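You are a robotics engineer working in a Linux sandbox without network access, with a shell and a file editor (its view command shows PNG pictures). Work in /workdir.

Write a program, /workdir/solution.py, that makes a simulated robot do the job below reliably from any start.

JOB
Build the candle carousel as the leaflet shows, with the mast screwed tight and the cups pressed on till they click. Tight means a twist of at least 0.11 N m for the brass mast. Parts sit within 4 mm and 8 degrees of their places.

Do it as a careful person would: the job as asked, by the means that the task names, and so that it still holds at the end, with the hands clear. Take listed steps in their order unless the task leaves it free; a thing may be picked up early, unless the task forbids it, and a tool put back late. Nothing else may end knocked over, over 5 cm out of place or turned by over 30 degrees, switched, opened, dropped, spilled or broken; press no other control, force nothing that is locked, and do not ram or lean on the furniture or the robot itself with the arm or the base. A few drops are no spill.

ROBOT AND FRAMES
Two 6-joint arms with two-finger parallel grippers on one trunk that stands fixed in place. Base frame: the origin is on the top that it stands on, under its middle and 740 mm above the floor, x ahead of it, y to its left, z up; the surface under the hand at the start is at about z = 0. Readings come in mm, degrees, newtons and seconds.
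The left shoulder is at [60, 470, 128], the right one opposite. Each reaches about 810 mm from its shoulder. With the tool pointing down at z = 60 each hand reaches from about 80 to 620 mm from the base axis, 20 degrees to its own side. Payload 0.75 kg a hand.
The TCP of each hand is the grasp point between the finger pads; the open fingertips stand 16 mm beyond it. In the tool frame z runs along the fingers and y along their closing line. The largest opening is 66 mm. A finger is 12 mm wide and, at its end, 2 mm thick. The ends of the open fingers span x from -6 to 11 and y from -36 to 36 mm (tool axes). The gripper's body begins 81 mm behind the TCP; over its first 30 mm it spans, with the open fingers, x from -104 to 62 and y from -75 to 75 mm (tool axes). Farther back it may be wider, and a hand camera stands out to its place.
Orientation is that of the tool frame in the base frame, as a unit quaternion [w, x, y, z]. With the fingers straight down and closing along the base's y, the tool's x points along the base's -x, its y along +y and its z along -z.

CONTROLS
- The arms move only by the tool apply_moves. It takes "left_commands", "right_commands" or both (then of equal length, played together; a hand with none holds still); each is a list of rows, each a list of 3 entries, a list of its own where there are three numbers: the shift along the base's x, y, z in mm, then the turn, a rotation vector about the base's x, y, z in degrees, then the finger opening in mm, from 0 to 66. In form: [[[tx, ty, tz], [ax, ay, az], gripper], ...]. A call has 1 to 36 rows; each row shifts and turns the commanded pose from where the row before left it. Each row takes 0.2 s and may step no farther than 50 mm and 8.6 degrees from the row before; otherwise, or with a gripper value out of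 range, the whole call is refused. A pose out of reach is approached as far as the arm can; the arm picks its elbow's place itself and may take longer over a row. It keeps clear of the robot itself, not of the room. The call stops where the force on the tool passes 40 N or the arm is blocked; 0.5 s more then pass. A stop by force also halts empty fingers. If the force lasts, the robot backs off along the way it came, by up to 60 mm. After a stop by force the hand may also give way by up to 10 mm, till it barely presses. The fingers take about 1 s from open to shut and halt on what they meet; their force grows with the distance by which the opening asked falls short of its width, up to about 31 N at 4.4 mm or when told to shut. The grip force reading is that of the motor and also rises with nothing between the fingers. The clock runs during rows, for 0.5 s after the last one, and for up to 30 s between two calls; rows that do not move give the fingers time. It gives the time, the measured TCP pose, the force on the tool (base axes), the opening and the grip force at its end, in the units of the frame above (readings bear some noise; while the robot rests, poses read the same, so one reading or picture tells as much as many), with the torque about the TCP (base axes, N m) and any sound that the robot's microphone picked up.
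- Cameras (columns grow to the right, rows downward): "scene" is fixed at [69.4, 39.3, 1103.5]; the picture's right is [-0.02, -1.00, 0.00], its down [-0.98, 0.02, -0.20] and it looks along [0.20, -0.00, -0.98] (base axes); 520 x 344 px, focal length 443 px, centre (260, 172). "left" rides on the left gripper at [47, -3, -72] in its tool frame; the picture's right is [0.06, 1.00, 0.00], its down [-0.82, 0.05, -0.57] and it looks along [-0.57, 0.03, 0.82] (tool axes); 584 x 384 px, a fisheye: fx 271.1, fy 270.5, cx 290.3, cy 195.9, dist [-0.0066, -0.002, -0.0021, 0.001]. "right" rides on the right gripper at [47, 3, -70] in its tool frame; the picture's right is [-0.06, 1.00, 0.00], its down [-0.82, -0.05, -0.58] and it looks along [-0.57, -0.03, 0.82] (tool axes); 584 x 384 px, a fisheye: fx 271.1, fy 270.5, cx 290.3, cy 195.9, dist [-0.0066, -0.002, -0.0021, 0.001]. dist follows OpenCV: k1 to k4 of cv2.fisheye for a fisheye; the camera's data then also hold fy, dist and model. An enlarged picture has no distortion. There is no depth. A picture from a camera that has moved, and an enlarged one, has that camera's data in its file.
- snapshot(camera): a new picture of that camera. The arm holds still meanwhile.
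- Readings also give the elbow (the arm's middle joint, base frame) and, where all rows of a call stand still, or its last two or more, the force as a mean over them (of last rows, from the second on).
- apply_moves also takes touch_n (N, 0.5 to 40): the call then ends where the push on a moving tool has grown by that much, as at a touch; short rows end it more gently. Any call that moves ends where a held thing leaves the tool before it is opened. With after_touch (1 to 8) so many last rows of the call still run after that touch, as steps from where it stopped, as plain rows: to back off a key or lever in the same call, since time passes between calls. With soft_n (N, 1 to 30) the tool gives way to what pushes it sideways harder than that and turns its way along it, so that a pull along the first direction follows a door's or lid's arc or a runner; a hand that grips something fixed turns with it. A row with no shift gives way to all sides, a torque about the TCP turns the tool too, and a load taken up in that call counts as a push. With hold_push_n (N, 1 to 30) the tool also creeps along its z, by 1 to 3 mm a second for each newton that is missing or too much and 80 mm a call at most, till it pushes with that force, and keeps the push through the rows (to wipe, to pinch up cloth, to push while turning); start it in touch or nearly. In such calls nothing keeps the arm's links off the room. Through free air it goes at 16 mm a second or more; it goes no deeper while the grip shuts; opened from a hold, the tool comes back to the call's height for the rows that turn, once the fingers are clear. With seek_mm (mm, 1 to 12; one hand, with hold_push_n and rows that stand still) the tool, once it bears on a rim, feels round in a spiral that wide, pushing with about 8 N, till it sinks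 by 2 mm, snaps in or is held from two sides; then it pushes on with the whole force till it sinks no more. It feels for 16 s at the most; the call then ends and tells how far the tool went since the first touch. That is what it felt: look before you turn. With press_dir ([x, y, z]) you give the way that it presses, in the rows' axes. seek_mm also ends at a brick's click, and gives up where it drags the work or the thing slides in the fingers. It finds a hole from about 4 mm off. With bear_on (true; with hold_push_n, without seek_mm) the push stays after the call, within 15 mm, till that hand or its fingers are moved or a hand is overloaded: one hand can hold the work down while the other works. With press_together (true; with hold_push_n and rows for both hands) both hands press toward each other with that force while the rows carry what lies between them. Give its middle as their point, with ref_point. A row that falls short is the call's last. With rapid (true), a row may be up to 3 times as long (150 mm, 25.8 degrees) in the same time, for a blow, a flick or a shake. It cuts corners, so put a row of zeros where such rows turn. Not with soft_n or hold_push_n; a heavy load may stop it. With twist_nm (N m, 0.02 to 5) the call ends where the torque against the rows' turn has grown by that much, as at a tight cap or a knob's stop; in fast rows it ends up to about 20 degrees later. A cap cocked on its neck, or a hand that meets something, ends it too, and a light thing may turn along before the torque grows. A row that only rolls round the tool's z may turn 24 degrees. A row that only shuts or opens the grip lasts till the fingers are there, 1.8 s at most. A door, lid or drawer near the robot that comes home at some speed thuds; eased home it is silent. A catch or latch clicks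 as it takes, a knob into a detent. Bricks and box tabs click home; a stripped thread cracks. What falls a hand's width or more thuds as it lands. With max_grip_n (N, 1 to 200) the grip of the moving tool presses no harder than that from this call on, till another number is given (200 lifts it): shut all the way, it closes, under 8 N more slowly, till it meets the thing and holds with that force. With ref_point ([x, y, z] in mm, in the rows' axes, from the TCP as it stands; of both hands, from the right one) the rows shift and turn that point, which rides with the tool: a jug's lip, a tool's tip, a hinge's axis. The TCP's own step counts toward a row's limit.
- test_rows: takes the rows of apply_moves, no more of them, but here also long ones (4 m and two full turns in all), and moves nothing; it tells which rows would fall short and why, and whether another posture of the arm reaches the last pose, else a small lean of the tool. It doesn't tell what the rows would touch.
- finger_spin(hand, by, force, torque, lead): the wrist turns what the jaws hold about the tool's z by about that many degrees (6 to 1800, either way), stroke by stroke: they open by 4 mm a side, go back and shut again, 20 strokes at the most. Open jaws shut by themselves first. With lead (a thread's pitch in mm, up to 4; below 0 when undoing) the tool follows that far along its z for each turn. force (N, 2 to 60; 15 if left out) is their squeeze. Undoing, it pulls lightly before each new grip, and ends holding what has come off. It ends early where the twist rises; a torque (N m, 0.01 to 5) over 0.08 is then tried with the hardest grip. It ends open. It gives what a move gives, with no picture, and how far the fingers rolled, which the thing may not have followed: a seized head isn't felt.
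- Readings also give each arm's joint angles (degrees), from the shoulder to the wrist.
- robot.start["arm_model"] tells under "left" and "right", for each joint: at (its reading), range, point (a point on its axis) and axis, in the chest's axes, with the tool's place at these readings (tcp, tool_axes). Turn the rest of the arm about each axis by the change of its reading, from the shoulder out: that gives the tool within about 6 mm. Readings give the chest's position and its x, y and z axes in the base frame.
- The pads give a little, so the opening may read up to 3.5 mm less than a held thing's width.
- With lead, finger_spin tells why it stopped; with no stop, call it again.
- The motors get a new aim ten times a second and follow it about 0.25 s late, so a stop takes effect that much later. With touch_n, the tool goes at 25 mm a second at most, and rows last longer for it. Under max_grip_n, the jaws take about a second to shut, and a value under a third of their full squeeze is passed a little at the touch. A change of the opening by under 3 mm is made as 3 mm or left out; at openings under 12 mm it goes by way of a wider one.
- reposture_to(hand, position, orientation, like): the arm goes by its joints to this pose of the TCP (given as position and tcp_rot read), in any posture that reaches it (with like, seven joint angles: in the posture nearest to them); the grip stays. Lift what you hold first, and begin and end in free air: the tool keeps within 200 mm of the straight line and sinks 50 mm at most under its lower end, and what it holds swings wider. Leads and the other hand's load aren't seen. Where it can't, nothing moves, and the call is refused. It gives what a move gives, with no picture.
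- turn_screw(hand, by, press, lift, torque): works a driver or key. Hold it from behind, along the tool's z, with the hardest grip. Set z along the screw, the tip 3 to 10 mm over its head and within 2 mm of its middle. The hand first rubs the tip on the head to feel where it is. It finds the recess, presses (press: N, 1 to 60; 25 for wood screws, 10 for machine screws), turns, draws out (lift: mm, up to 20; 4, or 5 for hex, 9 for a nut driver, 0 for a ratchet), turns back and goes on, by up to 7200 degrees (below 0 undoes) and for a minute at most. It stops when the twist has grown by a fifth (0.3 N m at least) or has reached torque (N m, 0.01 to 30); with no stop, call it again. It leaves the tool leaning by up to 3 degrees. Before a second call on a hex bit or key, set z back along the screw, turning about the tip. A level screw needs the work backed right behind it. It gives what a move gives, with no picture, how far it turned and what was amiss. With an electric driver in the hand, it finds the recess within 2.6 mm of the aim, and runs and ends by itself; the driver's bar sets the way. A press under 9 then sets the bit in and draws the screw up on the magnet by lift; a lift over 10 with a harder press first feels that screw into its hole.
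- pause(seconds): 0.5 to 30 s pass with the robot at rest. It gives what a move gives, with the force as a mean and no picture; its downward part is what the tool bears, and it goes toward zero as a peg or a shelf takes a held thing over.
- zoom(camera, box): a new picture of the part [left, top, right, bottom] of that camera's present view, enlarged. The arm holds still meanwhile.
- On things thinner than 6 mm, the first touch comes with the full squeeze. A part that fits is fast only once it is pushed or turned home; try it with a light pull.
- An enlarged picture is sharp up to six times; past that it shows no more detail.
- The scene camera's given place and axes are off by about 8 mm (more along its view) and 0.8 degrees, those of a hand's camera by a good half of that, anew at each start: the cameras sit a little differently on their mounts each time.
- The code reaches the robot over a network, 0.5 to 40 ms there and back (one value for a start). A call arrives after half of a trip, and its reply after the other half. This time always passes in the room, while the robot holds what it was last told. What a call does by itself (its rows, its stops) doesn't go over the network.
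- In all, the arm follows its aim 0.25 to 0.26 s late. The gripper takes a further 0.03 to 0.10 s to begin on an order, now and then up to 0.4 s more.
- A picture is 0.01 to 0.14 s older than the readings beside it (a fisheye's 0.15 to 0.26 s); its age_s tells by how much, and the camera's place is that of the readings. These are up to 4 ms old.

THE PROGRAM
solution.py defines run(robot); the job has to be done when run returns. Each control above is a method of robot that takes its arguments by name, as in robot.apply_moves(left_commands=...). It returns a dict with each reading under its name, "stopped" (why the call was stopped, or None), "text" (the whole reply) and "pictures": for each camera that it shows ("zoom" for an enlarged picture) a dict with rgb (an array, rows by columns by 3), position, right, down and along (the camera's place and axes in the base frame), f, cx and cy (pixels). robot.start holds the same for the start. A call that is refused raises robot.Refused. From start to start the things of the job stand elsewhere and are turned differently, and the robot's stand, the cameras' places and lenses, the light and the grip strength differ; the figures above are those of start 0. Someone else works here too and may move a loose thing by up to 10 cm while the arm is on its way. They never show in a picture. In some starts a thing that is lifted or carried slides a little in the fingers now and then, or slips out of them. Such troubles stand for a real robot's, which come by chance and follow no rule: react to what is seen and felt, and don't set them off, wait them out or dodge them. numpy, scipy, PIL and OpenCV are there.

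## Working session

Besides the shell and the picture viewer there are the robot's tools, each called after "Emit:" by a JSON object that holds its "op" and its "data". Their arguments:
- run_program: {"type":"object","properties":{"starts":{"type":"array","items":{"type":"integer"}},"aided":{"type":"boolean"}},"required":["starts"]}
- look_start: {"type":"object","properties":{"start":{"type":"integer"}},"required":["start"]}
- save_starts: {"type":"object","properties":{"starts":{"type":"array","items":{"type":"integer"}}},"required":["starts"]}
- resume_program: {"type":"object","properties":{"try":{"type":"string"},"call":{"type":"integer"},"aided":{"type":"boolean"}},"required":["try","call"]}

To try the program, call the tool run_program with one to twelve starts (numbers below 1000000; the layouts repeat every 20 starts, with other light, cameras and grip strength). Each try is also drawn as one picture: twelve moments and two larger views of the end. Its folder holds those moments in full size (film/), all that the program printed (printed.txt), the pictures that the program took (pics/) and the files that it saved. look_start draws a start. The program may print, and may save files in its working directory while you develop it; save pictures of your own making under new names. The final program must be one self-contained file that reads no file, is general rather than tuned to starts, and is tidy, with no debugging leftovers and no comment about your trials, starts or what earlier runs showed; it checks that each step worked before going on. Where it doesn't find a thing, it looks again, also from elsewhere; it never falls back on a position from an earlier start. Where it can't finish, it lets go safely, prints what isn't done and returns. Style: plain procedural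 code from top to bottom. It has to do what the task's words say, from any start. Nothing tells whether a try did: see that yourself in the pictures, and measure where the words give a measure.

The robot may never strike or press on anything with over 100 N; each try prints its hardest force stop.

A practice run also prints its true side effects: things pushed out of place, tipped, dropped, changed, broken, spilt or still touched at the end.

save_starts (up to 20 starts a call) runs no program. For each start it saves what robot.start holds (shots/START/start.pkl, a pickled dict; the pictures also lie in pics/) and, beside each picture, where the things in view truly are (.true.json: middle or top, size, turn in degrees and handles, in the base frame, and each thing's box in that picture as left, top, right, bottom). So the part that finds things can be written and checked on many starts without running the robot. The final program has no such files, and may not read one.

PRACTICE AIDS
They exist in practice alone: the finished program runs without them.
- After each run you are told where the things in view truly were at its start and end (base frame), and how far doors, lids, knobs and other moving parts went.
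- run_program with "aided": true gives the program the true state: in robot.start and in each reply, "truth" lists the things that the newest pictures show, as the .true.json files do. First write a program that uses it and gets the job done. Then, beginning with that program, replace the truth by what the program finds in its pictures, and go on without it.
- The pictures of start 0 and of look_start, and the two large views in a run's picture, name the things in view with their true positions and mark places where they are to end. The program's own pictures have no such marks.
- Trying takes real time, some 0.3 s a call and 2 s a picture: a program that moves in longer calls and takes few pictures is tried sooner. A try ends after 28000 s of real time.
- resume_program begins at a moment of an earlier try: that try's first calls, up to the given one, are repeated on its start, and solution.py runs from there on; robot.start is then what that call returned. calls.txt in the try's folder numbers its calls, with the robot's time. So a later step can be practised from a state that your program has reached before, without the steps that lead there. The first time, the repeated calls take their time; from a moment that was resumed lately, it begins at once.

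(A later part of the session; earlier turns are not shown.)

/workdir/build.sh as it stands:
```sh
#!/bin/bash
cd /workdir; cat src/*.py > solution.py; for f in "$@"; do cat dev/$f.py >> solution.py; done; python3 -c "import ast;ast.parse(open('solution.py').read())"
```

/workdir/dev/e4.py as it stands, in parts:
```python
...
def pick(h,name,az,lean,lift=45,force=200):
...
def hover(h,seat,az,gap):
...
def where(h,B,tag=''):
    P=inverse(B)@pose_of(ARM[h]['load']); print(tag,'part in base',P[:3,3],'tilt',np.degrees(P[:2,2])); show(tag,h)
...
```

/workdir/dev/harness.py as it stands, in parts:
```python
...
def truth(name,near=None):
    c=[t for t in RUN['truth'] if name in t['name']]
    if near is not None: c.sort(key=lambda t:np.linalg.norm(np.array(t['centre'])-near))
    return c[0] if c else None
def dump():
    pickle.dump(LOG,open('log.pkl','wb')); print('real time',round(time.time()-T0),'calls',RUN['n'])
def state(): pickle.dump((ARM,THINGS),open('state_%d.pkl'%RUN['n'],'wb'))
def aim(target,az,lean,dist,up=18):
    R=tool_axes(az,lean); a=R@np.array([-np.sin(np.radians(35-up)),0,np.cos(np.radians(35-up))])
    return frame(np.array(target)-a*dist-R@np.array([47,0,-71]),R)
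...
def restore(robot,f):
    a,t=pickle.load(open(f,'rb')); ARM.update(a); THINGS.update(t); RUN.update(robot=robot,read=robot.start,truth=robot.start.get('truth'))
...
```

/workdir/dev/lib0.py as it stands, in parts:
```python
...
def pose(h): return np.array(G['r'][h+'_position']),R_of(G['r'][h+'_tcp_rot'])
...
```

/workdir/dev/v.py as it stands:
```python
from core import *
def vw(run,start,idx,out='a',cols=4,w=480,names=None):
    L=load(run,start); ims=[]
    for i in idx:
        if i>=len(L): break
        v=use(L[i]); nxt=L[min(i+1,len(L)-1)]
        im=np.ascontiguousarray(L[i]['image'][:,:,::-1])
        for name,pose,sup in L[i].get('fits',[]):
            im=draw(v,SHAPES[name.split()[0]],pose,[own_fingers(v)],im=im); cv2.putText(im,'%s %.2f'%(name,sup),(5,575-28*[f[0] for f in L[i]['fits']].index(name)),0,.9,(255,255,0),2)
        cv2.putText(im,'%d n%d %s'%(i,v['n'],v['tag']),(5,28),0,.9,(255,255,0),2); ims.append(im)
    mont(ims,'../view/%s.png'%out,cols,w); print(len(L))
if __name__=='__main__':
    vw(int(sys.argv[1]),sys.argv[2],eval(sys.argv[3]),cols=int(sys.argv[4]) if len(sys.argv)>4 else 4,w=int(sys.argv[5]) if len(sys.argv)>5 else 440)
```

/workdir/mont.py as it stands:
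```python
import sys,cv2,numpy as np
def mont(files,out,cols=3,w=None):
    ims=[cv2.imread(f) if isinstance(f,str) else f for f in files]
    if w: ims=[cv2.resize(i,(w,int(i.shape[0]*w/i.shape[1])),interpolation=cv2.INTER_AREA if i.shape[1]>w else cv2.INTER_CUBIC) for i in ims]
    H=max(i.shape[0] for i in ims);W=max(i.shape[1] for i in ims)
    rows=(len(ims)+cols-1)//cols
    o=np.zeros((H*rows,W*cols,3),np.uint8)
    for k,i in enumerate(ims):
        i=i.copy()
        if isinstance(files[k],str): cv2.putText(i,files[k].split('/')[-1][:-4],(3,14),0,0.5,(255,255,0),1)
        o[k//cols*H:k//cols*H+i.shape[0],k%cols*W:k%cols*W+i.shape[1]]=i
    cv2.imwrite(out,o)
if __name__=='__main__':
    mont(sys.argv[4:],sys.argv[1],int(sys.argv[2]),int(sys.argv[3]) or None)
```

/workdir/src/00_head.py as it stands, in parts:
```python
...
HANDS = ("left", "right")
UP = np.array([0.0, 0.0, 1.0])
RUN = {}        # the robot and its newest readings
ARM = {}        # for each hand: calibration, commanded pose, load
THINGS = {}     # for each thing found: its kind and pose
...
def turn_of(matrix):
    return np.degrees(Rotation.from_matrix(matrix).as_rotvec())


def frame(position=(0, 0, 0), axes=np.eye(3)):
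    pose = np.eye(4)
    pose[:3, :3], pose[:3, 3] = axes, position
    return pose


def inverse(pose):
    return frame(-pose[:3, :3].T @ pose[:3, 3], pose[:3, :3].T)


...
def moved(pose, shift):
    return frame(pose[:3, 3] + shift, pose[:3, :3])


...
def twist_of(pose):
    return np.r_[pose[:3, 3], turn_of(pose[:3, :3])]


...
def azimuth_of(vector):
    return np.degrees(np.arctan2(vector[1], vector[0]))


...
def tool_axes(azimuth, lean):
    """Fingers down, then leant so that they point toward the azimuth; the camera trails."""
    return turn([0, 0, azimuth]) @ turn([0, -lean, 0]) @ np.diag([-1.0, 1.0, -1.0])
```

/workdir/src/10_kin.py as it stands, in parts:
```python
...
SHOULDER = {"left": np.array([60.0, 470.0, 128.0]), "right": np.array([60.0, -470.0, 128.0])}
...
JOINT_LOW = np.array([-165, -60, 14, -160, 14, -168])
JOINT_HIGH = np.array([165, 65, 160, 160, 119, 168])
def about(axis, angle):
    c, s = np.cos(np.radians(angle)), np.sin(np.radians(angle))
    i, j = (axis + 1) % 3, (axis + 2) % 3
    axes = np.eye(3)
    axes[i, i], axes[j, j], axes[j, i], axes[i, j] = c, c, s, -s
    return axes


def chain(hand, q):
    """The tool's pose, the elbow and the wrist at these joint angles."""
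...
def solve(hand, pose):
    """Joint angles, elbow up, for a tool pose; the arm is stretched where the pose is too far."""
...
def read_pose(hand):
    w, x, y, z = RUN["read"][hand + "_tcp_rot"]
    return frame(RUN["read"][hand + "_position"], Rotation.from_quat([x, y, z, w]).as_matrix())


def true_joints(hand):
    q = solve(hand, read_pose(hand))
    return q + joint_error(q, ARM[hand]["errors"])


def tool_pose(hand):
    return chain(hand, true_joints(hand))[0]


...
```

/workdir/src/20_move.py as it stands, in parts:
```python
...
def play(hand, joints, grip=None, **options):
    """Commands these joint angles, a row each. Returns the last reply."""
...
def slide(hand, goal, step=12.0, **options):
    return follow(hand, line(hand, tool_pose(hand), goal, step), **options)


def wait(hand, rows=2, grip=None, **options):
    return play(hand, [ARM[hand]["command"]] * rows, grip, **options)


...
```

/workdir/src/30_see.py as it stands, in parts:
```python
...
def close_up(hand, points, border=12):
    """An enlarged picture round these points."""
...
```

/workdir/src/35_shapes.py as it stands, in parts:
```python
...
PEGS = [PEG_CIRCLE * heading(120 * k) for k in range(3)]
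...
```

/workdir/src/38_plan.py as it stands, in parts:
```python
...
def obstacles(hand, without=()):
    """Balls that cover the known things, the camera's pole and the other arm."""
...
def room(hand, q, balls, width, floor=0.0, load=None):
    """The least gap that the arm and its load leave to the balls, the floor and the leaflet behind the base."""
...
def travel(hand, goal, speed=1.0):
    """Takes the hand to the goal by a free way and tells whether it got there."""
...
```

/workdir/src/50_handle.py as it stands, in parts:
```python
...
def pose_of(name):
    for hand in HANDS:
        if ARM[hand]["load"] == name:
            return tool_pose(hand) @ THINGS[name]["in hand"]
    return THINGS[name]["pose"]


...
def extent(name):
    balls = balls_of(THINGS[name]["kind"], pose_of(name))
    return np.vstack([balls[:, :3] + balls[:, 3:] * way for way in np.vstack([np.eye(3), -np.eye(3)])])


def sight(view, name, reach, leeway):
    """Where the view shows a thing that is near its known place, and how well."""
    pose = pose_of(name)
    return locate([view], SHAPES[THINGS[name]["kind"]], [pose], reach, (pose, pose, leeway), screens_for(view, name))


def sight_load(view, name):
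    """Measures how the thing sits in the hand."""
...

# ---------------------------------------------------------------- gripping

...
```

```bash
cd /workdir; python3 - <<'E'
s=open('src/50_handle.py').read()
i=s.index('# ---------------------------------------------------------------- gripping')
s=s[:i]+'''# ---------------------------------------------------------------- choosing a grip

# height of the grip on the part, that point in the tool frame, the opening beforehand, the width, the lean preferred
GRIPS = {"mast": {"height": 96, "pinch": (0, 0, 12), "open": 44, "width": 18.9, "lean": 0},
         "cup": {"height": 18.5, "pinch": (2.5, 0, 12), "open": 40, "width": 19.0, "lean": 30},
         "candle": {"height": 56, "pinch": (2, 0, 9), "open": 34, "width": 12.8, "lean": 25},
         "fan": {"height": 28, "pinch": (2, 0, 12), "open": 40, "width": 18.0, "lean": 20},
         "star": {"height": 35, "pinch": (2, 0, 10), "open": 32, "width": 9.7, "lean": 20}}
LEANS = range(0, 61, 10)
AZIMUTHS = range(-180, 180, 15)


def grip_pose(kind, pose, azimuth, lean):
    """The tool's pose on a part; azimuth and lean count in the part's own frame."""
    axes = tool_axes(azimuth, lean)
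    return pose @ frame(GRIPS[kind]["height"] * UP - axes @ GRIPS[kind]["pinch"], axes)


def backed(pose, distance):
    return moved(pose, -distance * pose[:3, 2])


def ease(hand, q):
    """How far the arm is from its limits, in degrees or their worth."""
    wrist = chain(hand, q)[2] - SHOULDER[hand]
    return min((q - JOINT_LOW).min(), (JOINT_HIGH - q).min(), (604 - np.linalg.norm(wrist)) / 2.5, (np.hypot(*wrist[:2]) - 175) / 3)


def grip_merit(hand, kind, pose, azimuth, lean, balls):
    """Above 0 where the hand can come to the part, hold it and raise it; the more the safer."""
    grip = grip_pose(kind, pose, azimuth, lean)
    joints = [solve(hand, at) for at in (grip, backed(grip, 45), moved(grip, 40 * pose[:3, 2]))]
    merit = min(ease(hand, q) for q in joints)
    if merit > 0:
        merit = min(merit, *(room(hand, q, balls, GRIPS[kind]["open"], floor_level() - 8) - 3 for q in joints))
    return merit


def floor_level():
    return THINGS["base"]["pose"][2, 3]


def best_grips(name, pose, without, azimuths=AZIMUTHS):
    """For each hand and lean, the merit and azimuth of the best grip on the part at this pose."""
    kind, table = THINGS[name]["kind"], {}
    for hand in HANDS:
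        balls = obstacles(hand, [name, *without])
        for lean in LEANS:
            table[hand, lean] = max((grip_merit(hand, kind, pose, azimuth, lean, balls), azimuth) for azimuth in azimuths)
    return table


def upright_over(hand, seat, azimuth):
    """The tool pose that holds the load upright at the seat, with the hand turned to the azimuth."""
    held = inverse(THINGS[ARM[hand]["load"]]["in hand"])
    spin = azimuth - (azimuth_of(held[:3, 1]) - 90)
    return frame(seat, about(2, spin)) @ held
'''
open('src/50_handle.py','w').write(s)
E
cat > dev/t.py <<'E'
from core import *
import time,re
L=open('../view/truth.txt').read()
def scene(n):
    blk=re.split(r'\n(?=\d+\n)','\n'+L)[n+1]; THINGS.clear(); c={}
    for l in blk.split('\n')[1:]:
        m=re.match(r'\s+(.*?) (\[.*?\]) (\[.*?\]) (\S+) (\S+) (\[.*\])',l)
        if not m: continue
        nm,ce,ft=m[1],eval(m[2]),eval(m[6])
        for key,kind in {'mast':'mast','cup':'cup','chime':'candle','fan':'fan','star':'star','iron':'base'}.items():
            if key in nm:
                c[kind]=c.get(kind,0)+1
                THINGS[kind if kind not in('cup','candle') else '%s %d'%(kind,c[kind])]={'kind':kind,'pose':frame([*ce[:2],max(ft[0],0)])}
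    THINGS['rack']={'kind':'rack','pose':moved(THINGS['base']['pose'],[70,-200,0])}
    THINGS['block']={'kind':'block','pose':moved(THINGS['base']['pose'],[-90,240,0])}
    RUN['read']={}
    for h,s in (('left',1),('right',-1)):
        ARM[h]={'errors':np.zeros(8),'load':None}
        P=frame([330,s*560,300],tool_axes(0,0)); x,y,z,w=Rotation.from_matrix(P[:3,:3]).as_quat()
        RUN['read'][h+'_position']=P[:3,3]; RUN['read'][h+'_tcp_rot']=[w,x,y,z]; RUN['read'][h+'_gripper_width']=66
def tab(t): return '   '.join(h[0]+': '+' '.join('%3d/%4d'%(max(t[h,l][0],-9),t[h,l][1]) for l in LEANS) for h in HANDS)
if __name__=='__main__':
  for n in eval(sys.argv[1]):
    scene(n); B=THINGS['base']['pose']; print(n,B[:3,3]); t0=time.time()
    seq=[('mast',[0,0,14.4],['base'],['base'])]+[('cup %d'%(k+1),PEGS[k]+13*UP,[],['base']) for k in range(3)]+[('candle %d'%(k+1),PEGS[k]+25*UP,[],[]) for k in range(3)]+[('fan',[0,0,142],[],['mast']),('star',[0,0,168],[],[])]
    for name,seat,w1,w2 in seq:
        az=AZIMUTHS if name!='star' else (-90,90)
        print('  %-9s pick '%name,tab(best_grips(name,THINGS[name]['pose'],w1,az)))
        S=B@frame(seat)
        print('  %-9s place'%name,tab(best_grips(name,S,w2,az))); THINGS[name]['pose']=S
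    print(time.time()-t0)
E
cd dev; python3 t.py "[12,0,10,9]"
```

```text
12 [305.  10.   9.]
  mast      pick  l:  40/  60  47/ -15  47/   0  44/   0  40/   0  38/   0  35/   0   r:  -2/ 165  -2/ -30  -2/  90  12/  75  24/  60  27/ 105  24/ 105
  mast      place l:  10/ 165  25/ -60  39/ -60  42/-105  40/ -15  40/-120  38/-120   r:   4/ 165  18/  60  33/  60  38/  30  41/  15  37/ 120  35/ 105
  cup 1     pick  l:  -4/ 120  -4/ -75  -4/ -75  -5/ -75   8/ -75  10/ -45   7/ -45   r:  19/   0  18/  30  16/ -45  15/ -30  14/ -75  14/ -30   7/ -15
  cup 1     place l:  -5/ -45   0/  90   1/-135   4/-120  11/-135  12/-135   9/-120   r:  -5/ -45  -1/ 135   1/ 135   4/ 120  11/ 135  12/ 135  -2/ -30
  cup 2     pick  l:  -4/  90  -4/ -75  -4/ -75  -2/ -90  11/ -75  13/-105   7/-105   r:  19/ 135  18/   0  16/ 165  15/-180  14/ -15  14/ 135   7/-180
  cup 2     place l:  -5/ 165   0/ 105   1/-105   4/   0  17/ -30  18/ -30  19/ -30   r:  -3/-105  -1/ -15   1/ -15   4/   0  10/ -15  10/ -15   0/  30
  cup 3     pick  l:  19/-165  18/-150  16/ -30  15/ -45  14/ -45   4/-105   7/ -60   r:  19/-180  18/ -15  16/  30  15/ 150  14/  30  14/  30   7/  45
  cup 3     place l:  -3/ 105   0/  75   1/  15   4/   0  11/  15  12/  15   0/ -30   r:   0/-105  -1/-105   1/ 105   4/ 120  17/  30  18/  30  19/  30
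  candle 1  pick  l:  -2/ -15  -2/ 165  -2/  45  -2/ -60  11/ -75  10/ -45  11/-105   r:  24/  90  23/ -90  21/ -75  20/ -60  17/ -45  10/ -45  10/ -15
  candle 1  place l:   7/-180   6/-150   6/-135  10/-135  11/-135  11/-135  11/-135   r:   1/-165   0/ 150   6/ 135  10/ 135  11/ 135  11/ 135  11/ 135
  candle 2  pick  l:  -2/  90  -2/  15  -2/ -60  -2/ -45  -3/ -60   7/ -60  11/ -45   r:  24/  90  23/ -75  21/ -90  20/ -60  20/ -60  17/ -60  17/ -45
  candle 2  place l:   9/ -60  18/ -60  25/ -60  21/ -45  16/ -30  16/ -30  17/ -30   r:   0/-135  -1/ -15   3/ -15   5/ -15   6/ -15   8/   0   0/  30
  candle 3  pick  l:  -2/ 165  -2/   0  -2/ -45  -3/ -60  -4/ -60  -6/ -60  -1/ -60   r:  24/  90  23/  90  21/  75  21/ -90  20/   0  21/   0  20/  90
  candle 3  place l:   6/  60   4/  30   6/  15  10/  15  11/  15  11/  15   0/ -30   r:   9/  60  18/  60  25/  60  22/  45  16/  30  16/  30  17/  30
  fan       pick  l:  29/ -75  27/-135  26/-120  25/-150  24/-135  23/-105  16/ -90   r:  -4/-105  -4/  75  -4/  75  -5/  75  -7/  75  -9/  75   0/  75
  fan       place l:   0/ 105  12/ -60  27/ -60  39/ -45  40/-105  41/-105  42/-120   r:  -2/ 150   6/  60  21/  60  35/  60  38/  30  40/ 105  39/ 120
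  star      pick  l:  10/ -90   9/ -90   8/  90   7/  90   6/  90   4/  90  -6/ -90   r:  -3/ -90  -3/  90  -3/  90  -4/  90  -5/  90   4/  90  -9/  90
  star      place l:  -3/ -90   4/ -90  12/ -90  11/ -90  10/ -90   9/ -90   9/ -90   r:  -3/  90  -2/  90  11/  90  11/  90  10/  90   9/  90   9/  90
4.066994667053223
0 [355. -40.   9.]
  mast      pick  l:  35/  60  48/ -30  48/   0  48/-120  49/-120  47/-120  43/-120   r:  -2/ 165  -2/ 135   8/  60  23/  60  25/  90  31/ 105  30/ 105
  mast      place l:  -2/ 165   0/ -60  15/ -60  30/ -60  31/ -90  34/ -15  33/ -15   r:  10/ 165  25/  60  39/  60  41/  15  43/ 105  41/ 105  39/   0
  cup 1     pick  l:  -5/ 120  -5/ -75  -5/ -75  -6/ -75  -7/ -75  -1/ -75   2/ -60   r:  19/  75  18/  15  16/ -30  15/ 120  14/   0  14/ -60   7/   0
  cup 1     place l:  -2/  15   0/ -30  -2/  15   4/-120   7/-120   8/-120   9/-120   r:  -3/-120  -1/ 135   1/ 135   4/ 120  11/ 135  12/ 135  -4/ 120
  cup 2     pick  l:  -5/  90  -4/ -75  -5/ -75   6/ -75   5/ -90   5/-105  -1/-135   r:  10/ -45   9/  90   7/ 150   6/ 165   5/ -75   5/ 120   0/-135
  cup 2     place l:  -5/  75  -1/ -15   1/-105   4/   0  17/ -30  17/ -90  19/ -30   r:  -5/ 165  -1/ -15   1/ -15   4/   0  11/ -15  12/ -15  14/ -15
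  cup 3     pick  l:  -6/ 120  -6/ -75  -6/ -75  -7/ -75  -9/ -75  -9/ -75  -9/ -75   r:  19/  45  18/ 150  16/  45  15/ 120  14/  75  14/  90   7/ -60
  cup 3     place l:  -2/ 150   0/ -90  -2/   0   4/   0   7/   0   8/   0   9/   0   r:  -1/-135  -1/  15   1/ 105   4/   0  17/  90  13/  30  19/  30
  candle 1  pick  l:  -2/  60  -2/  30  -2/ -60  -2/ -60  -4/ -60  -2/ -60  -3/ -60   r:  24/  90  23/ -90  21/ -75  20/ -60  17/ -45  10/ -45  10/ -15
  candle 1  place l:  -2/ 150  -2/  60   0/-105   0/-120   5/-120   8/-120   8/-120   r:   6/-165   3/ 150   6/ 135   9/ 135  10/ 135  11/ 135  11/ 135
  candle 2  pick  l:  -2/ 105  -2/ -45  -2/ -60  -3/ -60  -4/ -60  -6/ -60  -9/ -60   r:  24/ -90  23/ -75  21/ -90  20/ -60  20/ -60  17/ -60  17/ -45
  candle 2  place l:   7/ -60  18/ -60  25/ -60  23/ -60  16/ -90  16/ -90  17/ -30   r:   8/ -60   6/ -30   7/ -30  10/ -15  11/ -15  11/ -15  11/ -15
  candle 3  pick  l:  -3/ 105  -3/ -60  -3/ -60  -4/ -60  -5/ -60  -7/ -60  -9/ -60   r:  24/  90  23/  90  21/  75  21/ -90  20/  90  20/  90  20/  90
  candle 3  place l:  -2/  60  -2/  75   0/ -15   0/   0   5/   0   8/   0   8/   0   r:   9/  60  18/  60  25/  60  22/  75  16/  90  16/  90  17/  90
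  fan       pick  l:  29/ 105  27/ -45  26/  60  25/  45  24/ -75  23/ -75  16/  45   r:  -5/-105  -5/  60  -5/  60  -6/  60  -7/  60  -9/  60  -9/  60
  fan       place l:  -2/ 165  -2/ -45   3/ -60  18/ -60  30/ -75  30/ -90  34/ -15   r:   0/-105  12/  60  26/  60  39/  75  42/  15  45/ 105  47/ 105
  star      pick  l:  10/  90   9/  90   8/  90   7/ -90   6/  90   5/ -90   5/ -90   r:  -3/ -90  -2/  90  -3/  90  -4/  90   6/  90   4/  90  -9/  90
  star      place l:  -2/  90  -2/ -90  -2/ -90   6/ -90  10/ -90   9/ -90   9/ -90   r:  -3/  90   3/  90  12/  90  11/  90  10/  90   9/  90   9/  90
3.826359510421753
10 [355.  60.   9.]
  mast      pick  l:  41/  75  47/   0  46/  15  45/-120  42/-120  39/-120  36/  15   r:  -2/ 165  -2/ 165  -2/ 165  -2/  15   2/  75  14/  60  17/  45
  mast      place l:  16/ 165  31/ -60  43/ -75  43/-105  44/   0  44/   0  44/-105   r:  -2/ 165  -2/ 150   8/  60  23/  60  30/  90  29/ 105  31/ 105
  cup 1     pick  l:  19/ -45  18/-165  16/  15  15/ -30  14/ -30  14/ -30   7/ -90   r:  19/ 120  18/ 120  16/  90  15/  45  14/ 105  14/ 105   7/  45
  cup 1     place l:  -2/ 120  -1/-135   1/-135   4/-120  11/-135  12/-135   9/-120   r:  -2/ 165  -2/ 135   0/ 105  -2/ 120   4/ 120   0/ 120  -4/ -15
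  cup 2     pick  l:  -3/ 120  -3/ -45   5/ -45   9/ -60   3/ -90   0/  15  -1/  15   r:  -3/-120   6/  30   5/  90   2/ -15  -4/   0   0/  60  -9/  45
  cup 2     place l:  -3/ 135  -1/-105   1/-105   4/   0  17/ -90  18/ -90  19/ -90   r:  -2/ 165  -2/ 135  -2/  15  -2/   0   2/   0   6/   0   5/   0
  cup 3     pick  l:  -5/  90  -5/ -75  -5/ -75  -6/ -75  -7/ -75   0/ -75   1/ -60   r:  19/  75  18/ 120  16/ 165  15/ 165  14/ 150  14/ -45   7/ -30
  cup 3     place l:  -5/ -75  -1/ 105   1/  15   4/   0  17/  30  15/  30  14/  15   r:  -5/-165   0/-180   1/ 105   4/   0  17/  30  18/  30  19/  30
  candle 1  pick  l:  -2/ 165  -2/  75  -2/  30   5/ -60  17/ -45   9/ -30  11/-105   r:  17/ -90  23/  90  19/  90  14/ -45  13/ -45  10/ -45  10/ -15
  candle 1  place l:   9/-180   6/-150   6/-135  10/-135  11/-135  11/-135  11/-135   r:  -2/  60  -2/ 165  -2/   0  -2/ 150   0/ 105   4/ 120   8/ 120
  candle 2  pick  l:  -2/ 150  -2/ 150  -2/  30  -2/ -15   3/ -60  13/ -45  12/ -30   r:  24/  90  23/  90  21/ -60  18/ -60  17/ -45  17/ -45  17/ -45
  candle 2  place l:   9/ -60  18/ -60  25/ -60  22/ -75  16/ -90  16/ -90  17/ -30   r:  -2/ 165  -2/ 165  -2/ 105  -2/ 165   0/  15   4/  15   6/   0
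  candle 3  pick  l:  -2/  60  -2/  30  -2/ -60  -2/ -60  -4/ -60  -2/ -60   5/ -45   r:  24/  90  23/  90  21/  75  21/   0  20/   0  21/   0  20/   0
  candle 3  place l:   9/  60  10/  45  13/  30  14/  30  13/  30  13/  30  12/  30   r:   0/  45  15/  60  25/  60  24/  60  16/  30  16/  90  17/  90
  fan       pick  l:  22/-150  27/ -15  25/  15  25/  30  24/  30  23/  30  16/ -45   r:  -6/-105  -6/  60  -6/  60  -7/  60  -8/  60  -9/  60  -9/  60
  fan       place l:   5/ 105  18/ -60  32/ -60  41/ -30  41/ -15  48/-105  48/-105   r:  -2/ 165  -2/ 165  -2/  75  12/  60  27/  60  30/  30  29/ 105
  star      pick  l:  10/  90   9/  90   8/ -90   7/ -90   6/ -90   5/ -90   5/ -90   r:  -4/ -90  -4/  90  -4/  90  -5/  90  -6/  90  -8/  90  -9/  90
  star      place l:  -4/ -90   9/ -90  12/ -90  11/ -90  10/ -90   9/ -90   9/ -90   r:  -2/  90  -2/  90  -2/  90   0/  90  10/  90   9/  90   9/  90
3.865617513656616
9 [305.  10.   9.]
  mast      pick  l:  40/  60  47/ -15  47/   0  44/   0  40/   0  38/   0  35/   0   r:  -2/ 165  -2/ -30  -2/  90  12/  75  24/  60  27/ 105  24/ 105
  mast      place l:  10/ 165  25/ -60  39/ -60  42/-105  40/ -15  40/-120  38/-120   r:   4/ 165  18/  60  33/  60  38/  30  41/  15  37/ 120  35/ 105
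  cup 1     pick  l:  -5/ 120  -4/ -75  -5/ -75  -6/ -75  -7/ -75  -1/ -45   0/ -45   r:   8/   0  10/   0  10/   0  10/   0  11/   0  12/   0   7/   0
  cup 1     place l:  -5/ -45   0/  90   1/-135   4/-120  11/-135  12/-135   9/-120   r:  -5/ -45  -1/ 135   1/ 135   4/ 120  11/ 135  12/ 135  -2/ -30
  cup 2     pick  l:  -5/  90  -5/ -75  -5/ -75  -6/ -75  -7/ -75  -2/ -75   0/ -90   r:  19/ 105  18/ 135  16/ -60  15/ 165  14/ -45  14/ -30   7/ -45
  cup 2     place l:  -5/ 165   0/ 105   1/-105   4/   0  17/ -30  18/ -30  19/ -30   r:  -3/-105  -1/ -15   1/ -15   4/   0  10/ -15  10/ -15   0/  30
  cup 3     pick  l:  -3/  90   2/ -75  10/ -75   5/ -30   6/   0   7/   0   0/ -15   r:  19/ -90  16/ -75  16/  75  15/  90  12/  30  14/  30   7/  75
  cup 3     place l:  -3/ 105   0/  75   1/  15   4/   0  11/  15  12/  15   0/ -30   r:   0/-105  -1/-105   1/ 105   4/ 120  17/  30  18/  30  19/  30
  candle 1  pick  l:  -2/ -15  -2/ 165  -2/  45  -2/ -60  11/ -75  10/ -45  11/-105   r:  24/  90  23/ -90  21/ -75  20/ -60  17/ -45  10/ -45  10/ -15
  candle 1  place l:   7/-180   6/-150   6/-135  10/-135  11/-135  11/-135  11/-135   r:   1/-165   0/ 150   6/ 135  10/ 135  11/ 135  11/ 135  11/ 135
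  candle 2  pick  l:  -2/  90  -2/  15  -2/ -60  -2/ -45  -3/ -60   7/ -60  11/ -45   r:  24/  90  23/ -75  21/ -90  20/ -60  20/ -60  17/ -60  17/ -45
  candle 2  place l:   9/ -60  18/ -60  25/ -60  21/ -45  16/ -30  16/ -30  17/ -30   r:   0/-135  -1/ -15   3/ -15   5/ -15   6/ -15   8/   0   0/  30
  candle 3  pick  l:  -2/ 165  -2/   0  -2/ -45  -3/ -60  -4/ -60  -6/ -60  -1/ -60   r:  24/  90  23/  90  21/  75  21/ -90  20/   0  21/   0  20/  90
  candle 3  place l:   6/  60   4/  30   6/  15  10/  15  11/  15  11/  15   0/ -30   r:   9/  60  18/  60  25/  60  22/  45  16/  30  16/  30  17/  30
  fan       pick  l:  29/ -15  27/ -90  26/ -90  25/-135  24/ -90  23/  60  16/ -90   r:  -5/-120  -5/  75  -5/  75  -6/  75  -7/  75  -9/  75  -9/  75
  fan       place l:   0/ 105  12/ -60  27/ -60  39/ -45  40/-105  41/-105  42/-120   r:  -2/ 150   6/  60  21/  60  35/  60  38/  30  40/ 105  39/ 120
  star      pick  l:  10/ -90   9/ -90   8/  90   7/  90   6/  90   4/  90  -6/ -90   r:  -3/ -90  -3/  90  -3/  90  -4/  90  -5/  90   4/  90  -9/  90
  star      place l:  -3/ -90   4/ -90  12/ -90  11/ -90  10/ -90   9/ -90   9/ -90   r:  -3/  90  -2/  90  11/  90  11/  90  10/  90   9/  90   9/  90
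4.012980937957764
```

```bash
cd /workdir; cat > dev/e5.py <<'E'
def plan(name,seat,w1=(),w2=(),only=None):
    k=THINGS[name]['kind']; az=AZIMUTHS if k!='star' else (-90,90)
    a=best_grips(name,THINGS[name]['pose'],w1,az); b=best_grips(name,seat,w2,az)
    key=max([x for x in a if only is None or x==only],key=lambda x:min(a[x][0],b[x][0],14)-0.05*abs(x[1]-GRIPS[k]['lean']))
    print('plan',name,key,a[key],b[key]); return key[0],key[1],a[key][1],b[key][1]
def park(h):
    return travel(h,frame([300,400 if h=='left' else -400,290],tool_axes(-30 if h=='left' else 30,0)))
def let_go(h,width,back=50):
    name=ARM[h]['load']; THINGS[name]['pose']=pose_of(name); wait(h,3,width); ARM[h]['load']=None
    slide(h,backed(tool_pose(h),back))
def push(h,n,rows,**k):
    r=wait(h,rows,hold_push_n=n,press_dir=[0,0,-1],**k); return r
def tr(name,near):
    B=truth('base'); t=truth(name,near); print('   truth',t['centre'],t['tilt'],t['foot_top_z'],'base',B['centre'],B['yaw'])
E
cat > dev/x.py <<'E'
def run(robot):
    restore(robot,'/workdir/runs/015_start12/state_79.pkl')
    h='left'; let_go(h,50,70); park(h)
    B=THINGS['base']['pose']
    travel(h,aim(B[:3,3]+[0,0,13],-55,25,290)); wait(h,1)
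    p,s=sight(close_up(h,extent('base')),'base',10,[6,6,1,.2,.2,5]); print('base',twist_of(inverse(B)@p),s); B=THINGS['base']['pose']=p
    THINGS['mast']['pose']=B@frame([0,0,14.4]); park(h); state()
    name='cup 1'; seat=PEGS[0]+13*UP
    h,lean,a1,a2=plan(name,B@frame(seat),(),['base'])
    pick(h,name,a1,lean); state()
    B=hover(h,seat,a2,12); state(); where(h,B,'hover')
    for n in (5,10,15,20,25,30):
        r=push(h,n,8); where(h,B,'push %d'%n); tr('cup',B[:3,3])
        print({k:v for k,v in r.items() if not k.startswith(('left','right','pic','truth','text'))})
        print('  in hand',sight_load(close_up(h,extent(name)),name),twist_of(THINGS[name]['in hand'])); where(h,B,'   now')
    let_go(h,40); tr('cup',B[:3,3])
    p,s=sight(close_up(h,extent(name)),name,5,[3,3,3,3,3,1]); print('sight',twist_of(inverse(B)@p),'%.2f'%s)
    state(); dump()
E
./build.sh harness e4 e5 x
```

```text
(no output)
```

Emit:
{"op": "resume_program", "data": {"try": "runs/015_start12", "call": 129, "aided": true}}

```text
start 12: the program ran to its end; ended at 252 s after 44 calls; force stops 0; side effects: none; picture: runs/019_start12/film.png
truly, at the start (base frame, mm): chime candle middle [375.0, -140.0, 53.0], turned -90.0 degrees; chime candle middle [375.0, -190.0, 53.0], turned -90.0 degrees; chime candle middle [375.0, -240.0, 53.0], turned -90.0 degrees; brass fan wheel middle [355.0, 245.0, 29.0], turned -90.0 degrees; red star middle [215.0, 250.0, 43.0], turned -90.0 degrees; brass mast middle [245.0, 145.0, 84.0], turned -90.0 degrees; brass candle cup middle [300.0, -194.0, 24.0], turned 49.0 degrees; brass candle cup middle [160.0, -222.0, 24.0], turned -33.0 degrees; brass candle cup middle [185.0, -45.0, 24.0], turned 60.0 degrees; red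 iron base middle [305.0, 10.0, 21.0], turned -90.0 degrees; green work board middle [395.0, 10.0, 18.0], turned -90.0 degrees; leaflet middle [549.0, 10.0, 142.0], turned -90.0 degrees
truly, at the end (base frame, mm): chime candle middle [375.0, -140.0, 53.0], turned -90.0 degrees; chime candle middle [375.0, -189.0, 53.0], turned -90.0 degrees; chime candle middle [375.0, -239.0, 53.0], turned -90.0 degrees; brass fan wheel middle [355.0, 246.0, 29.0], turned -90.0 degrees; red star middle [215.0, 251.0, 43.0], turned -90.0 degrees; brass mast middle [300.0, 10.0, 98.0], turned -12.0 degrees; brass candle cup middle [347.0, 6.0, 38.0], turned -155.0 degrees; brass candle cup middle [160.0, -221.0, 24.0], turned -33.0 degrees; brass candle cup middle [185.0, -44.0, 24.0], turned 59.0 degrees; green work board middle [395.0, 11.0, 18.0], turned -90.0 degrees; red iron base middle [300.0, 10.0, 21.0], turned -95.0 degrees; leaflet middle [549.0, 11.0, 142.0], turned -90.0 degrees
.35]
   now: open 17.4 grip 31.6 F [0.5, -3.0, 13.0] T [-0.19, 0.28, 0.24]
push 15 part in base [47.92  1.03 18.89] tilt [0.51 0.3 ]
push 15: open 17.4 grip 31.7 F [-1.4, -6.9, 16.6] T [-0.31, 0.37, 0.24]
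   truth [347.0, 5.0, 42.0] 1 [27.0, 57.0] base [299.0, 9.0, 21.0] -95.0
{'stopped': None, 'clock': 237.8, 'chest position': [-0.1, -0.1, 128.0], 'chest axes': [[1.0, 0.0, 0.0002], [0.0, 1.0, 0.0], [-0.0002, 0.0, 1.0]]}
  in hand 0.7778761729458914 [  16.38    0.42   23.45  -31.6  -125.64   16.85]
   now part in base [47.94  0.92 18.86] tilt [0.35 0.74]
   now: open 17.4 grip 31.7 F [-1.4, -6.9, 16.6] T [-0.31, 0.37, 0.24]
push 20 part in base [47.82  1.26 18.59] tilt [0.5 0.7]
push 20: open 17.4 grip 31.4 F [-2.7, -9.7, 21.1] T [-0.38, 0.47, 0.25]
   truth [347.0, 6.0, 42.0] 1 [27.0, 57.0] base [299.0, 9.0, 21.0] -95.0
{'stopped': None, 'clock': 241.3, 'chest position': [-0.1, -0.1, 128.0], 'chest axes': [[1.0, 0.0, 0.0002], [0.0, 1.0, 0.0], [-0.0002, 0.0, 1.0]]}
  in hand 0.7717268727628332 [  16.52    0.55   23.2   -30.98 -125.03   17.27]
   now part in base [47.95  0.97 18.63] tilt [0.15 1.46]
   now: open 17.4 grip 31.4 F [-2.7, -9.7, 21.1] T [-0.38, 0.47, 0.25]
push 25 part in base [47.74  1.43 18.54] tilt [0.62 1.13]
push 25: open 17.4 grip 32.0 F [-4.3, -11.5, 26.6] T [-0.47, 0.58, 0.27]
   truth [347.0, 6.0, 42.0] 2 [27.0, 57.0] base [299.0, 9.0, 21.0] -95.0
{'stopped': None, 'clock': 244.7, 'chest position': [-0.1, -0.1, 128.0], 'chest axes': [[1.0, 0.0, 0.0003], [0.0, 1.0, 0.0], [-0.0003, 0.0, 1.0]]}
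  in hand 0.7553078802616712 [  16.67    0.67   22.94  -30.35 -124.37   17.7 ]
   now part in base [47.88  1.13 18.58] tilt [0.23 1.93]
   now: open 17.4 grip 32.0 F [-4.3, -11.5, 26.6] T [-0.47, 0.58, 0.27]
push 30 part in base [47.91  1.87 18.62] tilt [0.29 1.65]
push 30: open 17.4 grip 32.1 F [-8.9, -18.7, 32.4] T [-0.53, 0.59, 0.31]
   truth [347.0, 7.0, 42.0] 3 [26.0, 58.0] base [300.0, 9.0, 21.0] -95.0
{'stopped': None, 'clock': 248.1, 'chest position': [-0.1, -0.1, 128.0], 'chest axes': [[1.0, 0.0, 0.0003], [0.0, 1.0, 0.0], [-0.0003, 0.0, 1.0]]}
  in hand 0.7405028763576216 [  16.88    0.81   22.6   -29.68 -123.49   18.17]
   now part in base [48.12  1.5  18.67] tilt [-0.25  2.59]
   now: open 17.4 grip 32.1 F [-8.9, -18.7, 32.4] T [-0.53, 0.59, 0.31]
   [42 apply_moves] None ['heard: snap']
   truth [347.0, 6.0, 38.0] 0 [23.0, 52.0] base [300.0, 10.0, 21.0] -95.0
sight [ 48.23   0.31  14.4   -0.09   0.08 166.37] 0.81
real time 118 calls 44
```

```bash
cd /workdir; cat runs/019_start12/printed.txt | grep -v "^{'stopped" | head -60; cd dev; python3 v.py 19 12 "range(0,16)" 4 440
```

```text
base [-6.34 -1.54  0.13  0.03 -0.04 -5.19] 0.9215867751314093
plan cup 1 ('right', 50) (np.float64(13.939938934678487), -30) (np.float64(12.772561528598487), 135)
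travel True
sight [-1.62 -0.29  0.36  0.05  0.37  0.  ] 0.78
settle [ 0.69  0.06 -0.19]
sight [ 1.02 -0.96 -0.51 -0.02 -0.03 -0.  ] 0.80
before [  15.96   -0.     25.82  -33.75 -126.44   15.45]
shut: open 17.4 grip 31.5 F [-1.9, 1.6, 4.6] T [-0.03, 0.09, -0.12]
shut   [  16.08    0.02   23.9   -33.31 -126.51   15.72] 0.78
lifted: open 17.4 grip 32.1 F [0.0, 0.3, -6.4] T [0.09, 0.04, 0.11]
lifted [  16.08   -0.01   23.98  -33.28 -126.42   15.74] 0.77
travel True
hover  [  16.13    0.04   23.92  -33.15 -126.49   15.82] 0.79
base [-0.42 -0.14 -0.25  0.03 -0.05 -0.1 ] 0.92
settle [-0.41  0.12 -0.52]
hover part in base [47.54 -0.07 25.52] tilt [-0.18 -0.37]
hover: open 17.4 grip 32.0 F [-0.7, -2.9, 1.7] T [-0.11, 0.07, 0.15]
push 5 part in base [48.06  0.96 19.06] tilt [ 0.17 -0.65]
push 5: open 17.4 grip 31.7 F [-0.7, -2.7, 8.3] T [-0.18, 0.1, 0.08]
   truth [347.0, 5.0, 42.0] 1 [28.0, 57.0] base [299.0, 9.0, 21.0] -95.0
  in hand 0.7806109086880182 [  16.15    0.13   23.82  -32.95 -126.52   15.94]
   now part in base [48.06  0.83 19.11] tilt [ 0.24 -0.51]
   now: open 17.4 grip 31.7 F [-0.7, -2.7, 8.3] T [-0.18, 0.1, 0.08]
push 10 part in base [47.86  1.2  18.88] tilt [ 0.62 -0.65]
push 10: open 17.4 grip 31.6 F [0.5, -3.0, 13.0] T [-0.19, 0.28, 0.24]
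   truth [347.0, 5.0, 42.0] 1 [27.0, 57.0] base [299.0, 9.0, 21.0] -95.0
  in hand 0.773347741039245 [  16.31    0.35   23.5   -32.   -125.94   16.58]
   now part in base [47.98  0.81 18.96] tilt [0.36 0.35]
   now: open 17.4 grip 31.6 F [0.5, -3.0, 13.0] T [-0.19, 0.28, 0.24]
push 15 part in base [47.92  1.03 18.89] tilt [0.51 0.3 ]
push 15: open 17.4 grip 31.7 F [-1.4, -6.9, 16.6] T [-0.31, 0.37, 0.24]
   truth [347.0, 5.0, 42.0] 1 [27.0, 57.0] base [299.0, 9.0, 21.0] -95.0
  in hand 0.7778761729458914 [  16.38    0.42   23.45  -31.6  -125.64   16.85]
   now part in base [47.94  0.92 18.86] tilt [0.35 0.74]
   now: open 17.4 grip 31.7 F [-1.4, -6.9, 16.6] T [-0.31, 0.37, 0.24]
push 20 part in base [47.82  1.26 18.59] tilt [0.5 0.7]
push 20: open 17.4 grip 31.4 F [-2.7, -9.7, 21.1] T [-0.38, 0.47, 0.25]
   truth [347.0, 6.0, 42.0] 1 [27.0, 57.0] base [299.0, 9.0, 21.0] -95.0
  in hand 0.7717268727628332 [  16.52    0.55   23.2   -30.98 -125.03   17.27]
   now part in base [47.95  0.97 18.63] tilt [0.15 1.46]
   now: open 17.4 grip 31.4 F [-2.7, -9.7, 21.1] T [-0.38, 0.47, 0.25]
push 25 part in base [47.74  1.43 18.54] tilt [0.62 1.13]
push 25: open 17.4 grip 32.0 F [-4.3, -11.5, 26.6] T [-0.47, 0.58, 0.27]
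   truth [347.0, 6.0, 42.0] 2 [27.0, 57.0] base [299.0, 9.0, 21.0] -95.0
  in hand 0.7553078802616712 [  16.67    0.67   22.94  -30.35 -124.37   17.7 ]
   now part in base [47.88  1.13 18.58] tilt [0.23 1.93]
   now: open 17.4 grip 32.0 F [-4.3, -11.5, 26.6] T [-0.47, 0.58, 0.27]
push 30 part in base [47.91  1.87 18.62] tilt [0.29 1.65]
push 30: open 17.4 grip 32.1 F [-8.9, -18.7, 32.4] T [-0.53, 0.59, 0.31]
   truth [347.0, 7.0, 42.0] 3 [26.0, 58.0] base [300.0, 9.0, 21.0] -95.0
  in hand 0.7405028763576216 [  16.88    0.81   22.6   -29.68 -123.49   18.17]
   now part in base [48.12  1.5  18.67] tilt [-0.25  2.59]
   now: open 17.4 grip 32.1 F [-8.9, -18.7, 32.4] T [-0.53, 0.59, 0.31]
   [42 apply_moves] None ['heard: snap']
   truth [347.0, 6.0, 38.0] 0 [23.0, 52.0] base [300.0, 10.0, 21.0] -95.0
sight [ 48.23   0.31  14.4   -0.09   0.08 166.37] 0.81
real time 118 calls 44
14
```

View /workdir/view/a.png

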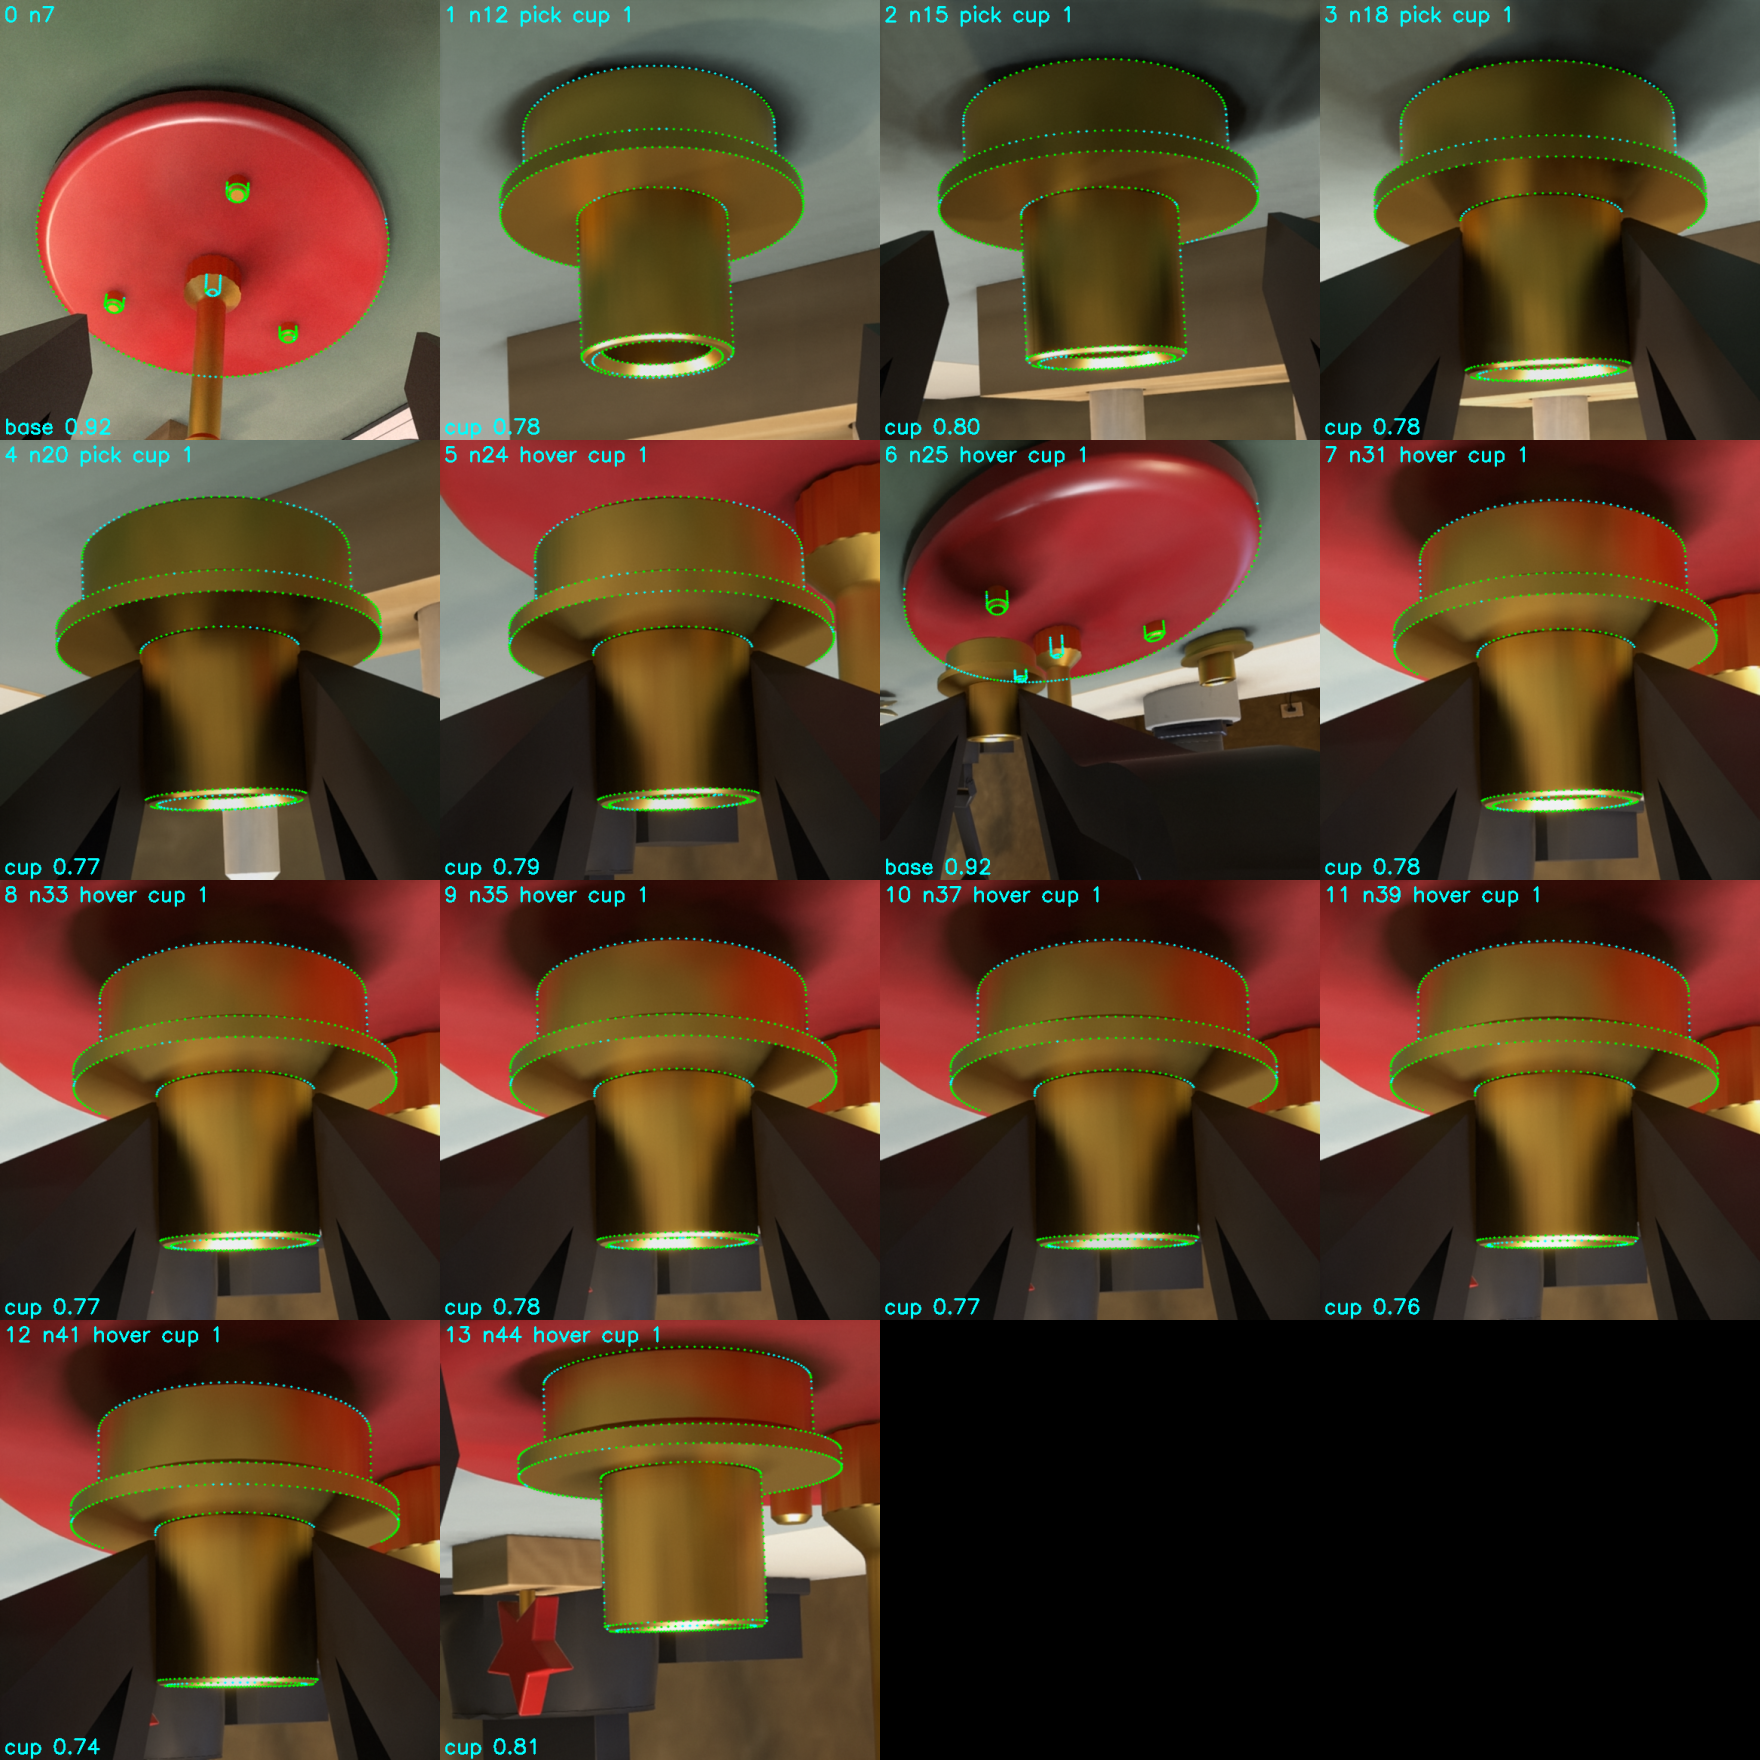

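```bash
cd /workdir; ls runs/019_start12; cat > dev/x.py <<'E'
def jac(h,q):
    P=chain(h,q)[0]; J=[]
    for one in np.eye(6):
        Q=chain(h,q+0.01*one)[0]; J.append(np.r_[(Q[:3,3]-P[:3,3])/1000,np.radians(turn_of(Q[:3,:3]@P[:3,:3].T))]/np.radians(0.01))
    return np.array(J).T
def run(robot):
    restore(robot,'/workdir/runs/019_start12/state_29.pkl')
    h='right'; B=THINGS['base']['pose']; name='cup 1'; D=[]
    def log(tag):
        r=RUN['read']; q=solve(h,read_pose(h)); tau=jac(h,q).T@np.r_[r[h+'_force'],r[h+'_wrist_torque']]
        D.append((ARM[h]['command']-q,tau)); where(h,B,tag); print('    dq',D[-1][0],'tau',tau)
    log('hover')
    slide(h,moved(tool_pose(h),[0,0,-7.5]),speed=0.2); wait(h,3); log('down')
    q0=ARM[h]['command'].copy(); J=jac(h,true_joints(h))
    K=np.array([80,80,80,10,10,10.])
    for F in (3,6,9,12,15,18):
        q=q0+np.degrees(J.T@[0,0,-F,0,0,0]/K)
        play(h,[q]*4); log('F %d'%F); tr('cup',B[:3,3])
    dq=np.array([d[0] for d in D]); tau=np.array([d[1] for d in D])
    for j in range(6): print(j,np.polyfit(np.radians(dq[:,j]),-tau[:,j],1))
    dump()
E
./build.sh harness e4 e5 x
```

```text
calls.txt
film
film.png
log.pkl
pics
printed.txt
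solution.py
state_20.pkl
state_29.pkl
state_44.pkl
state_8.pkl
```

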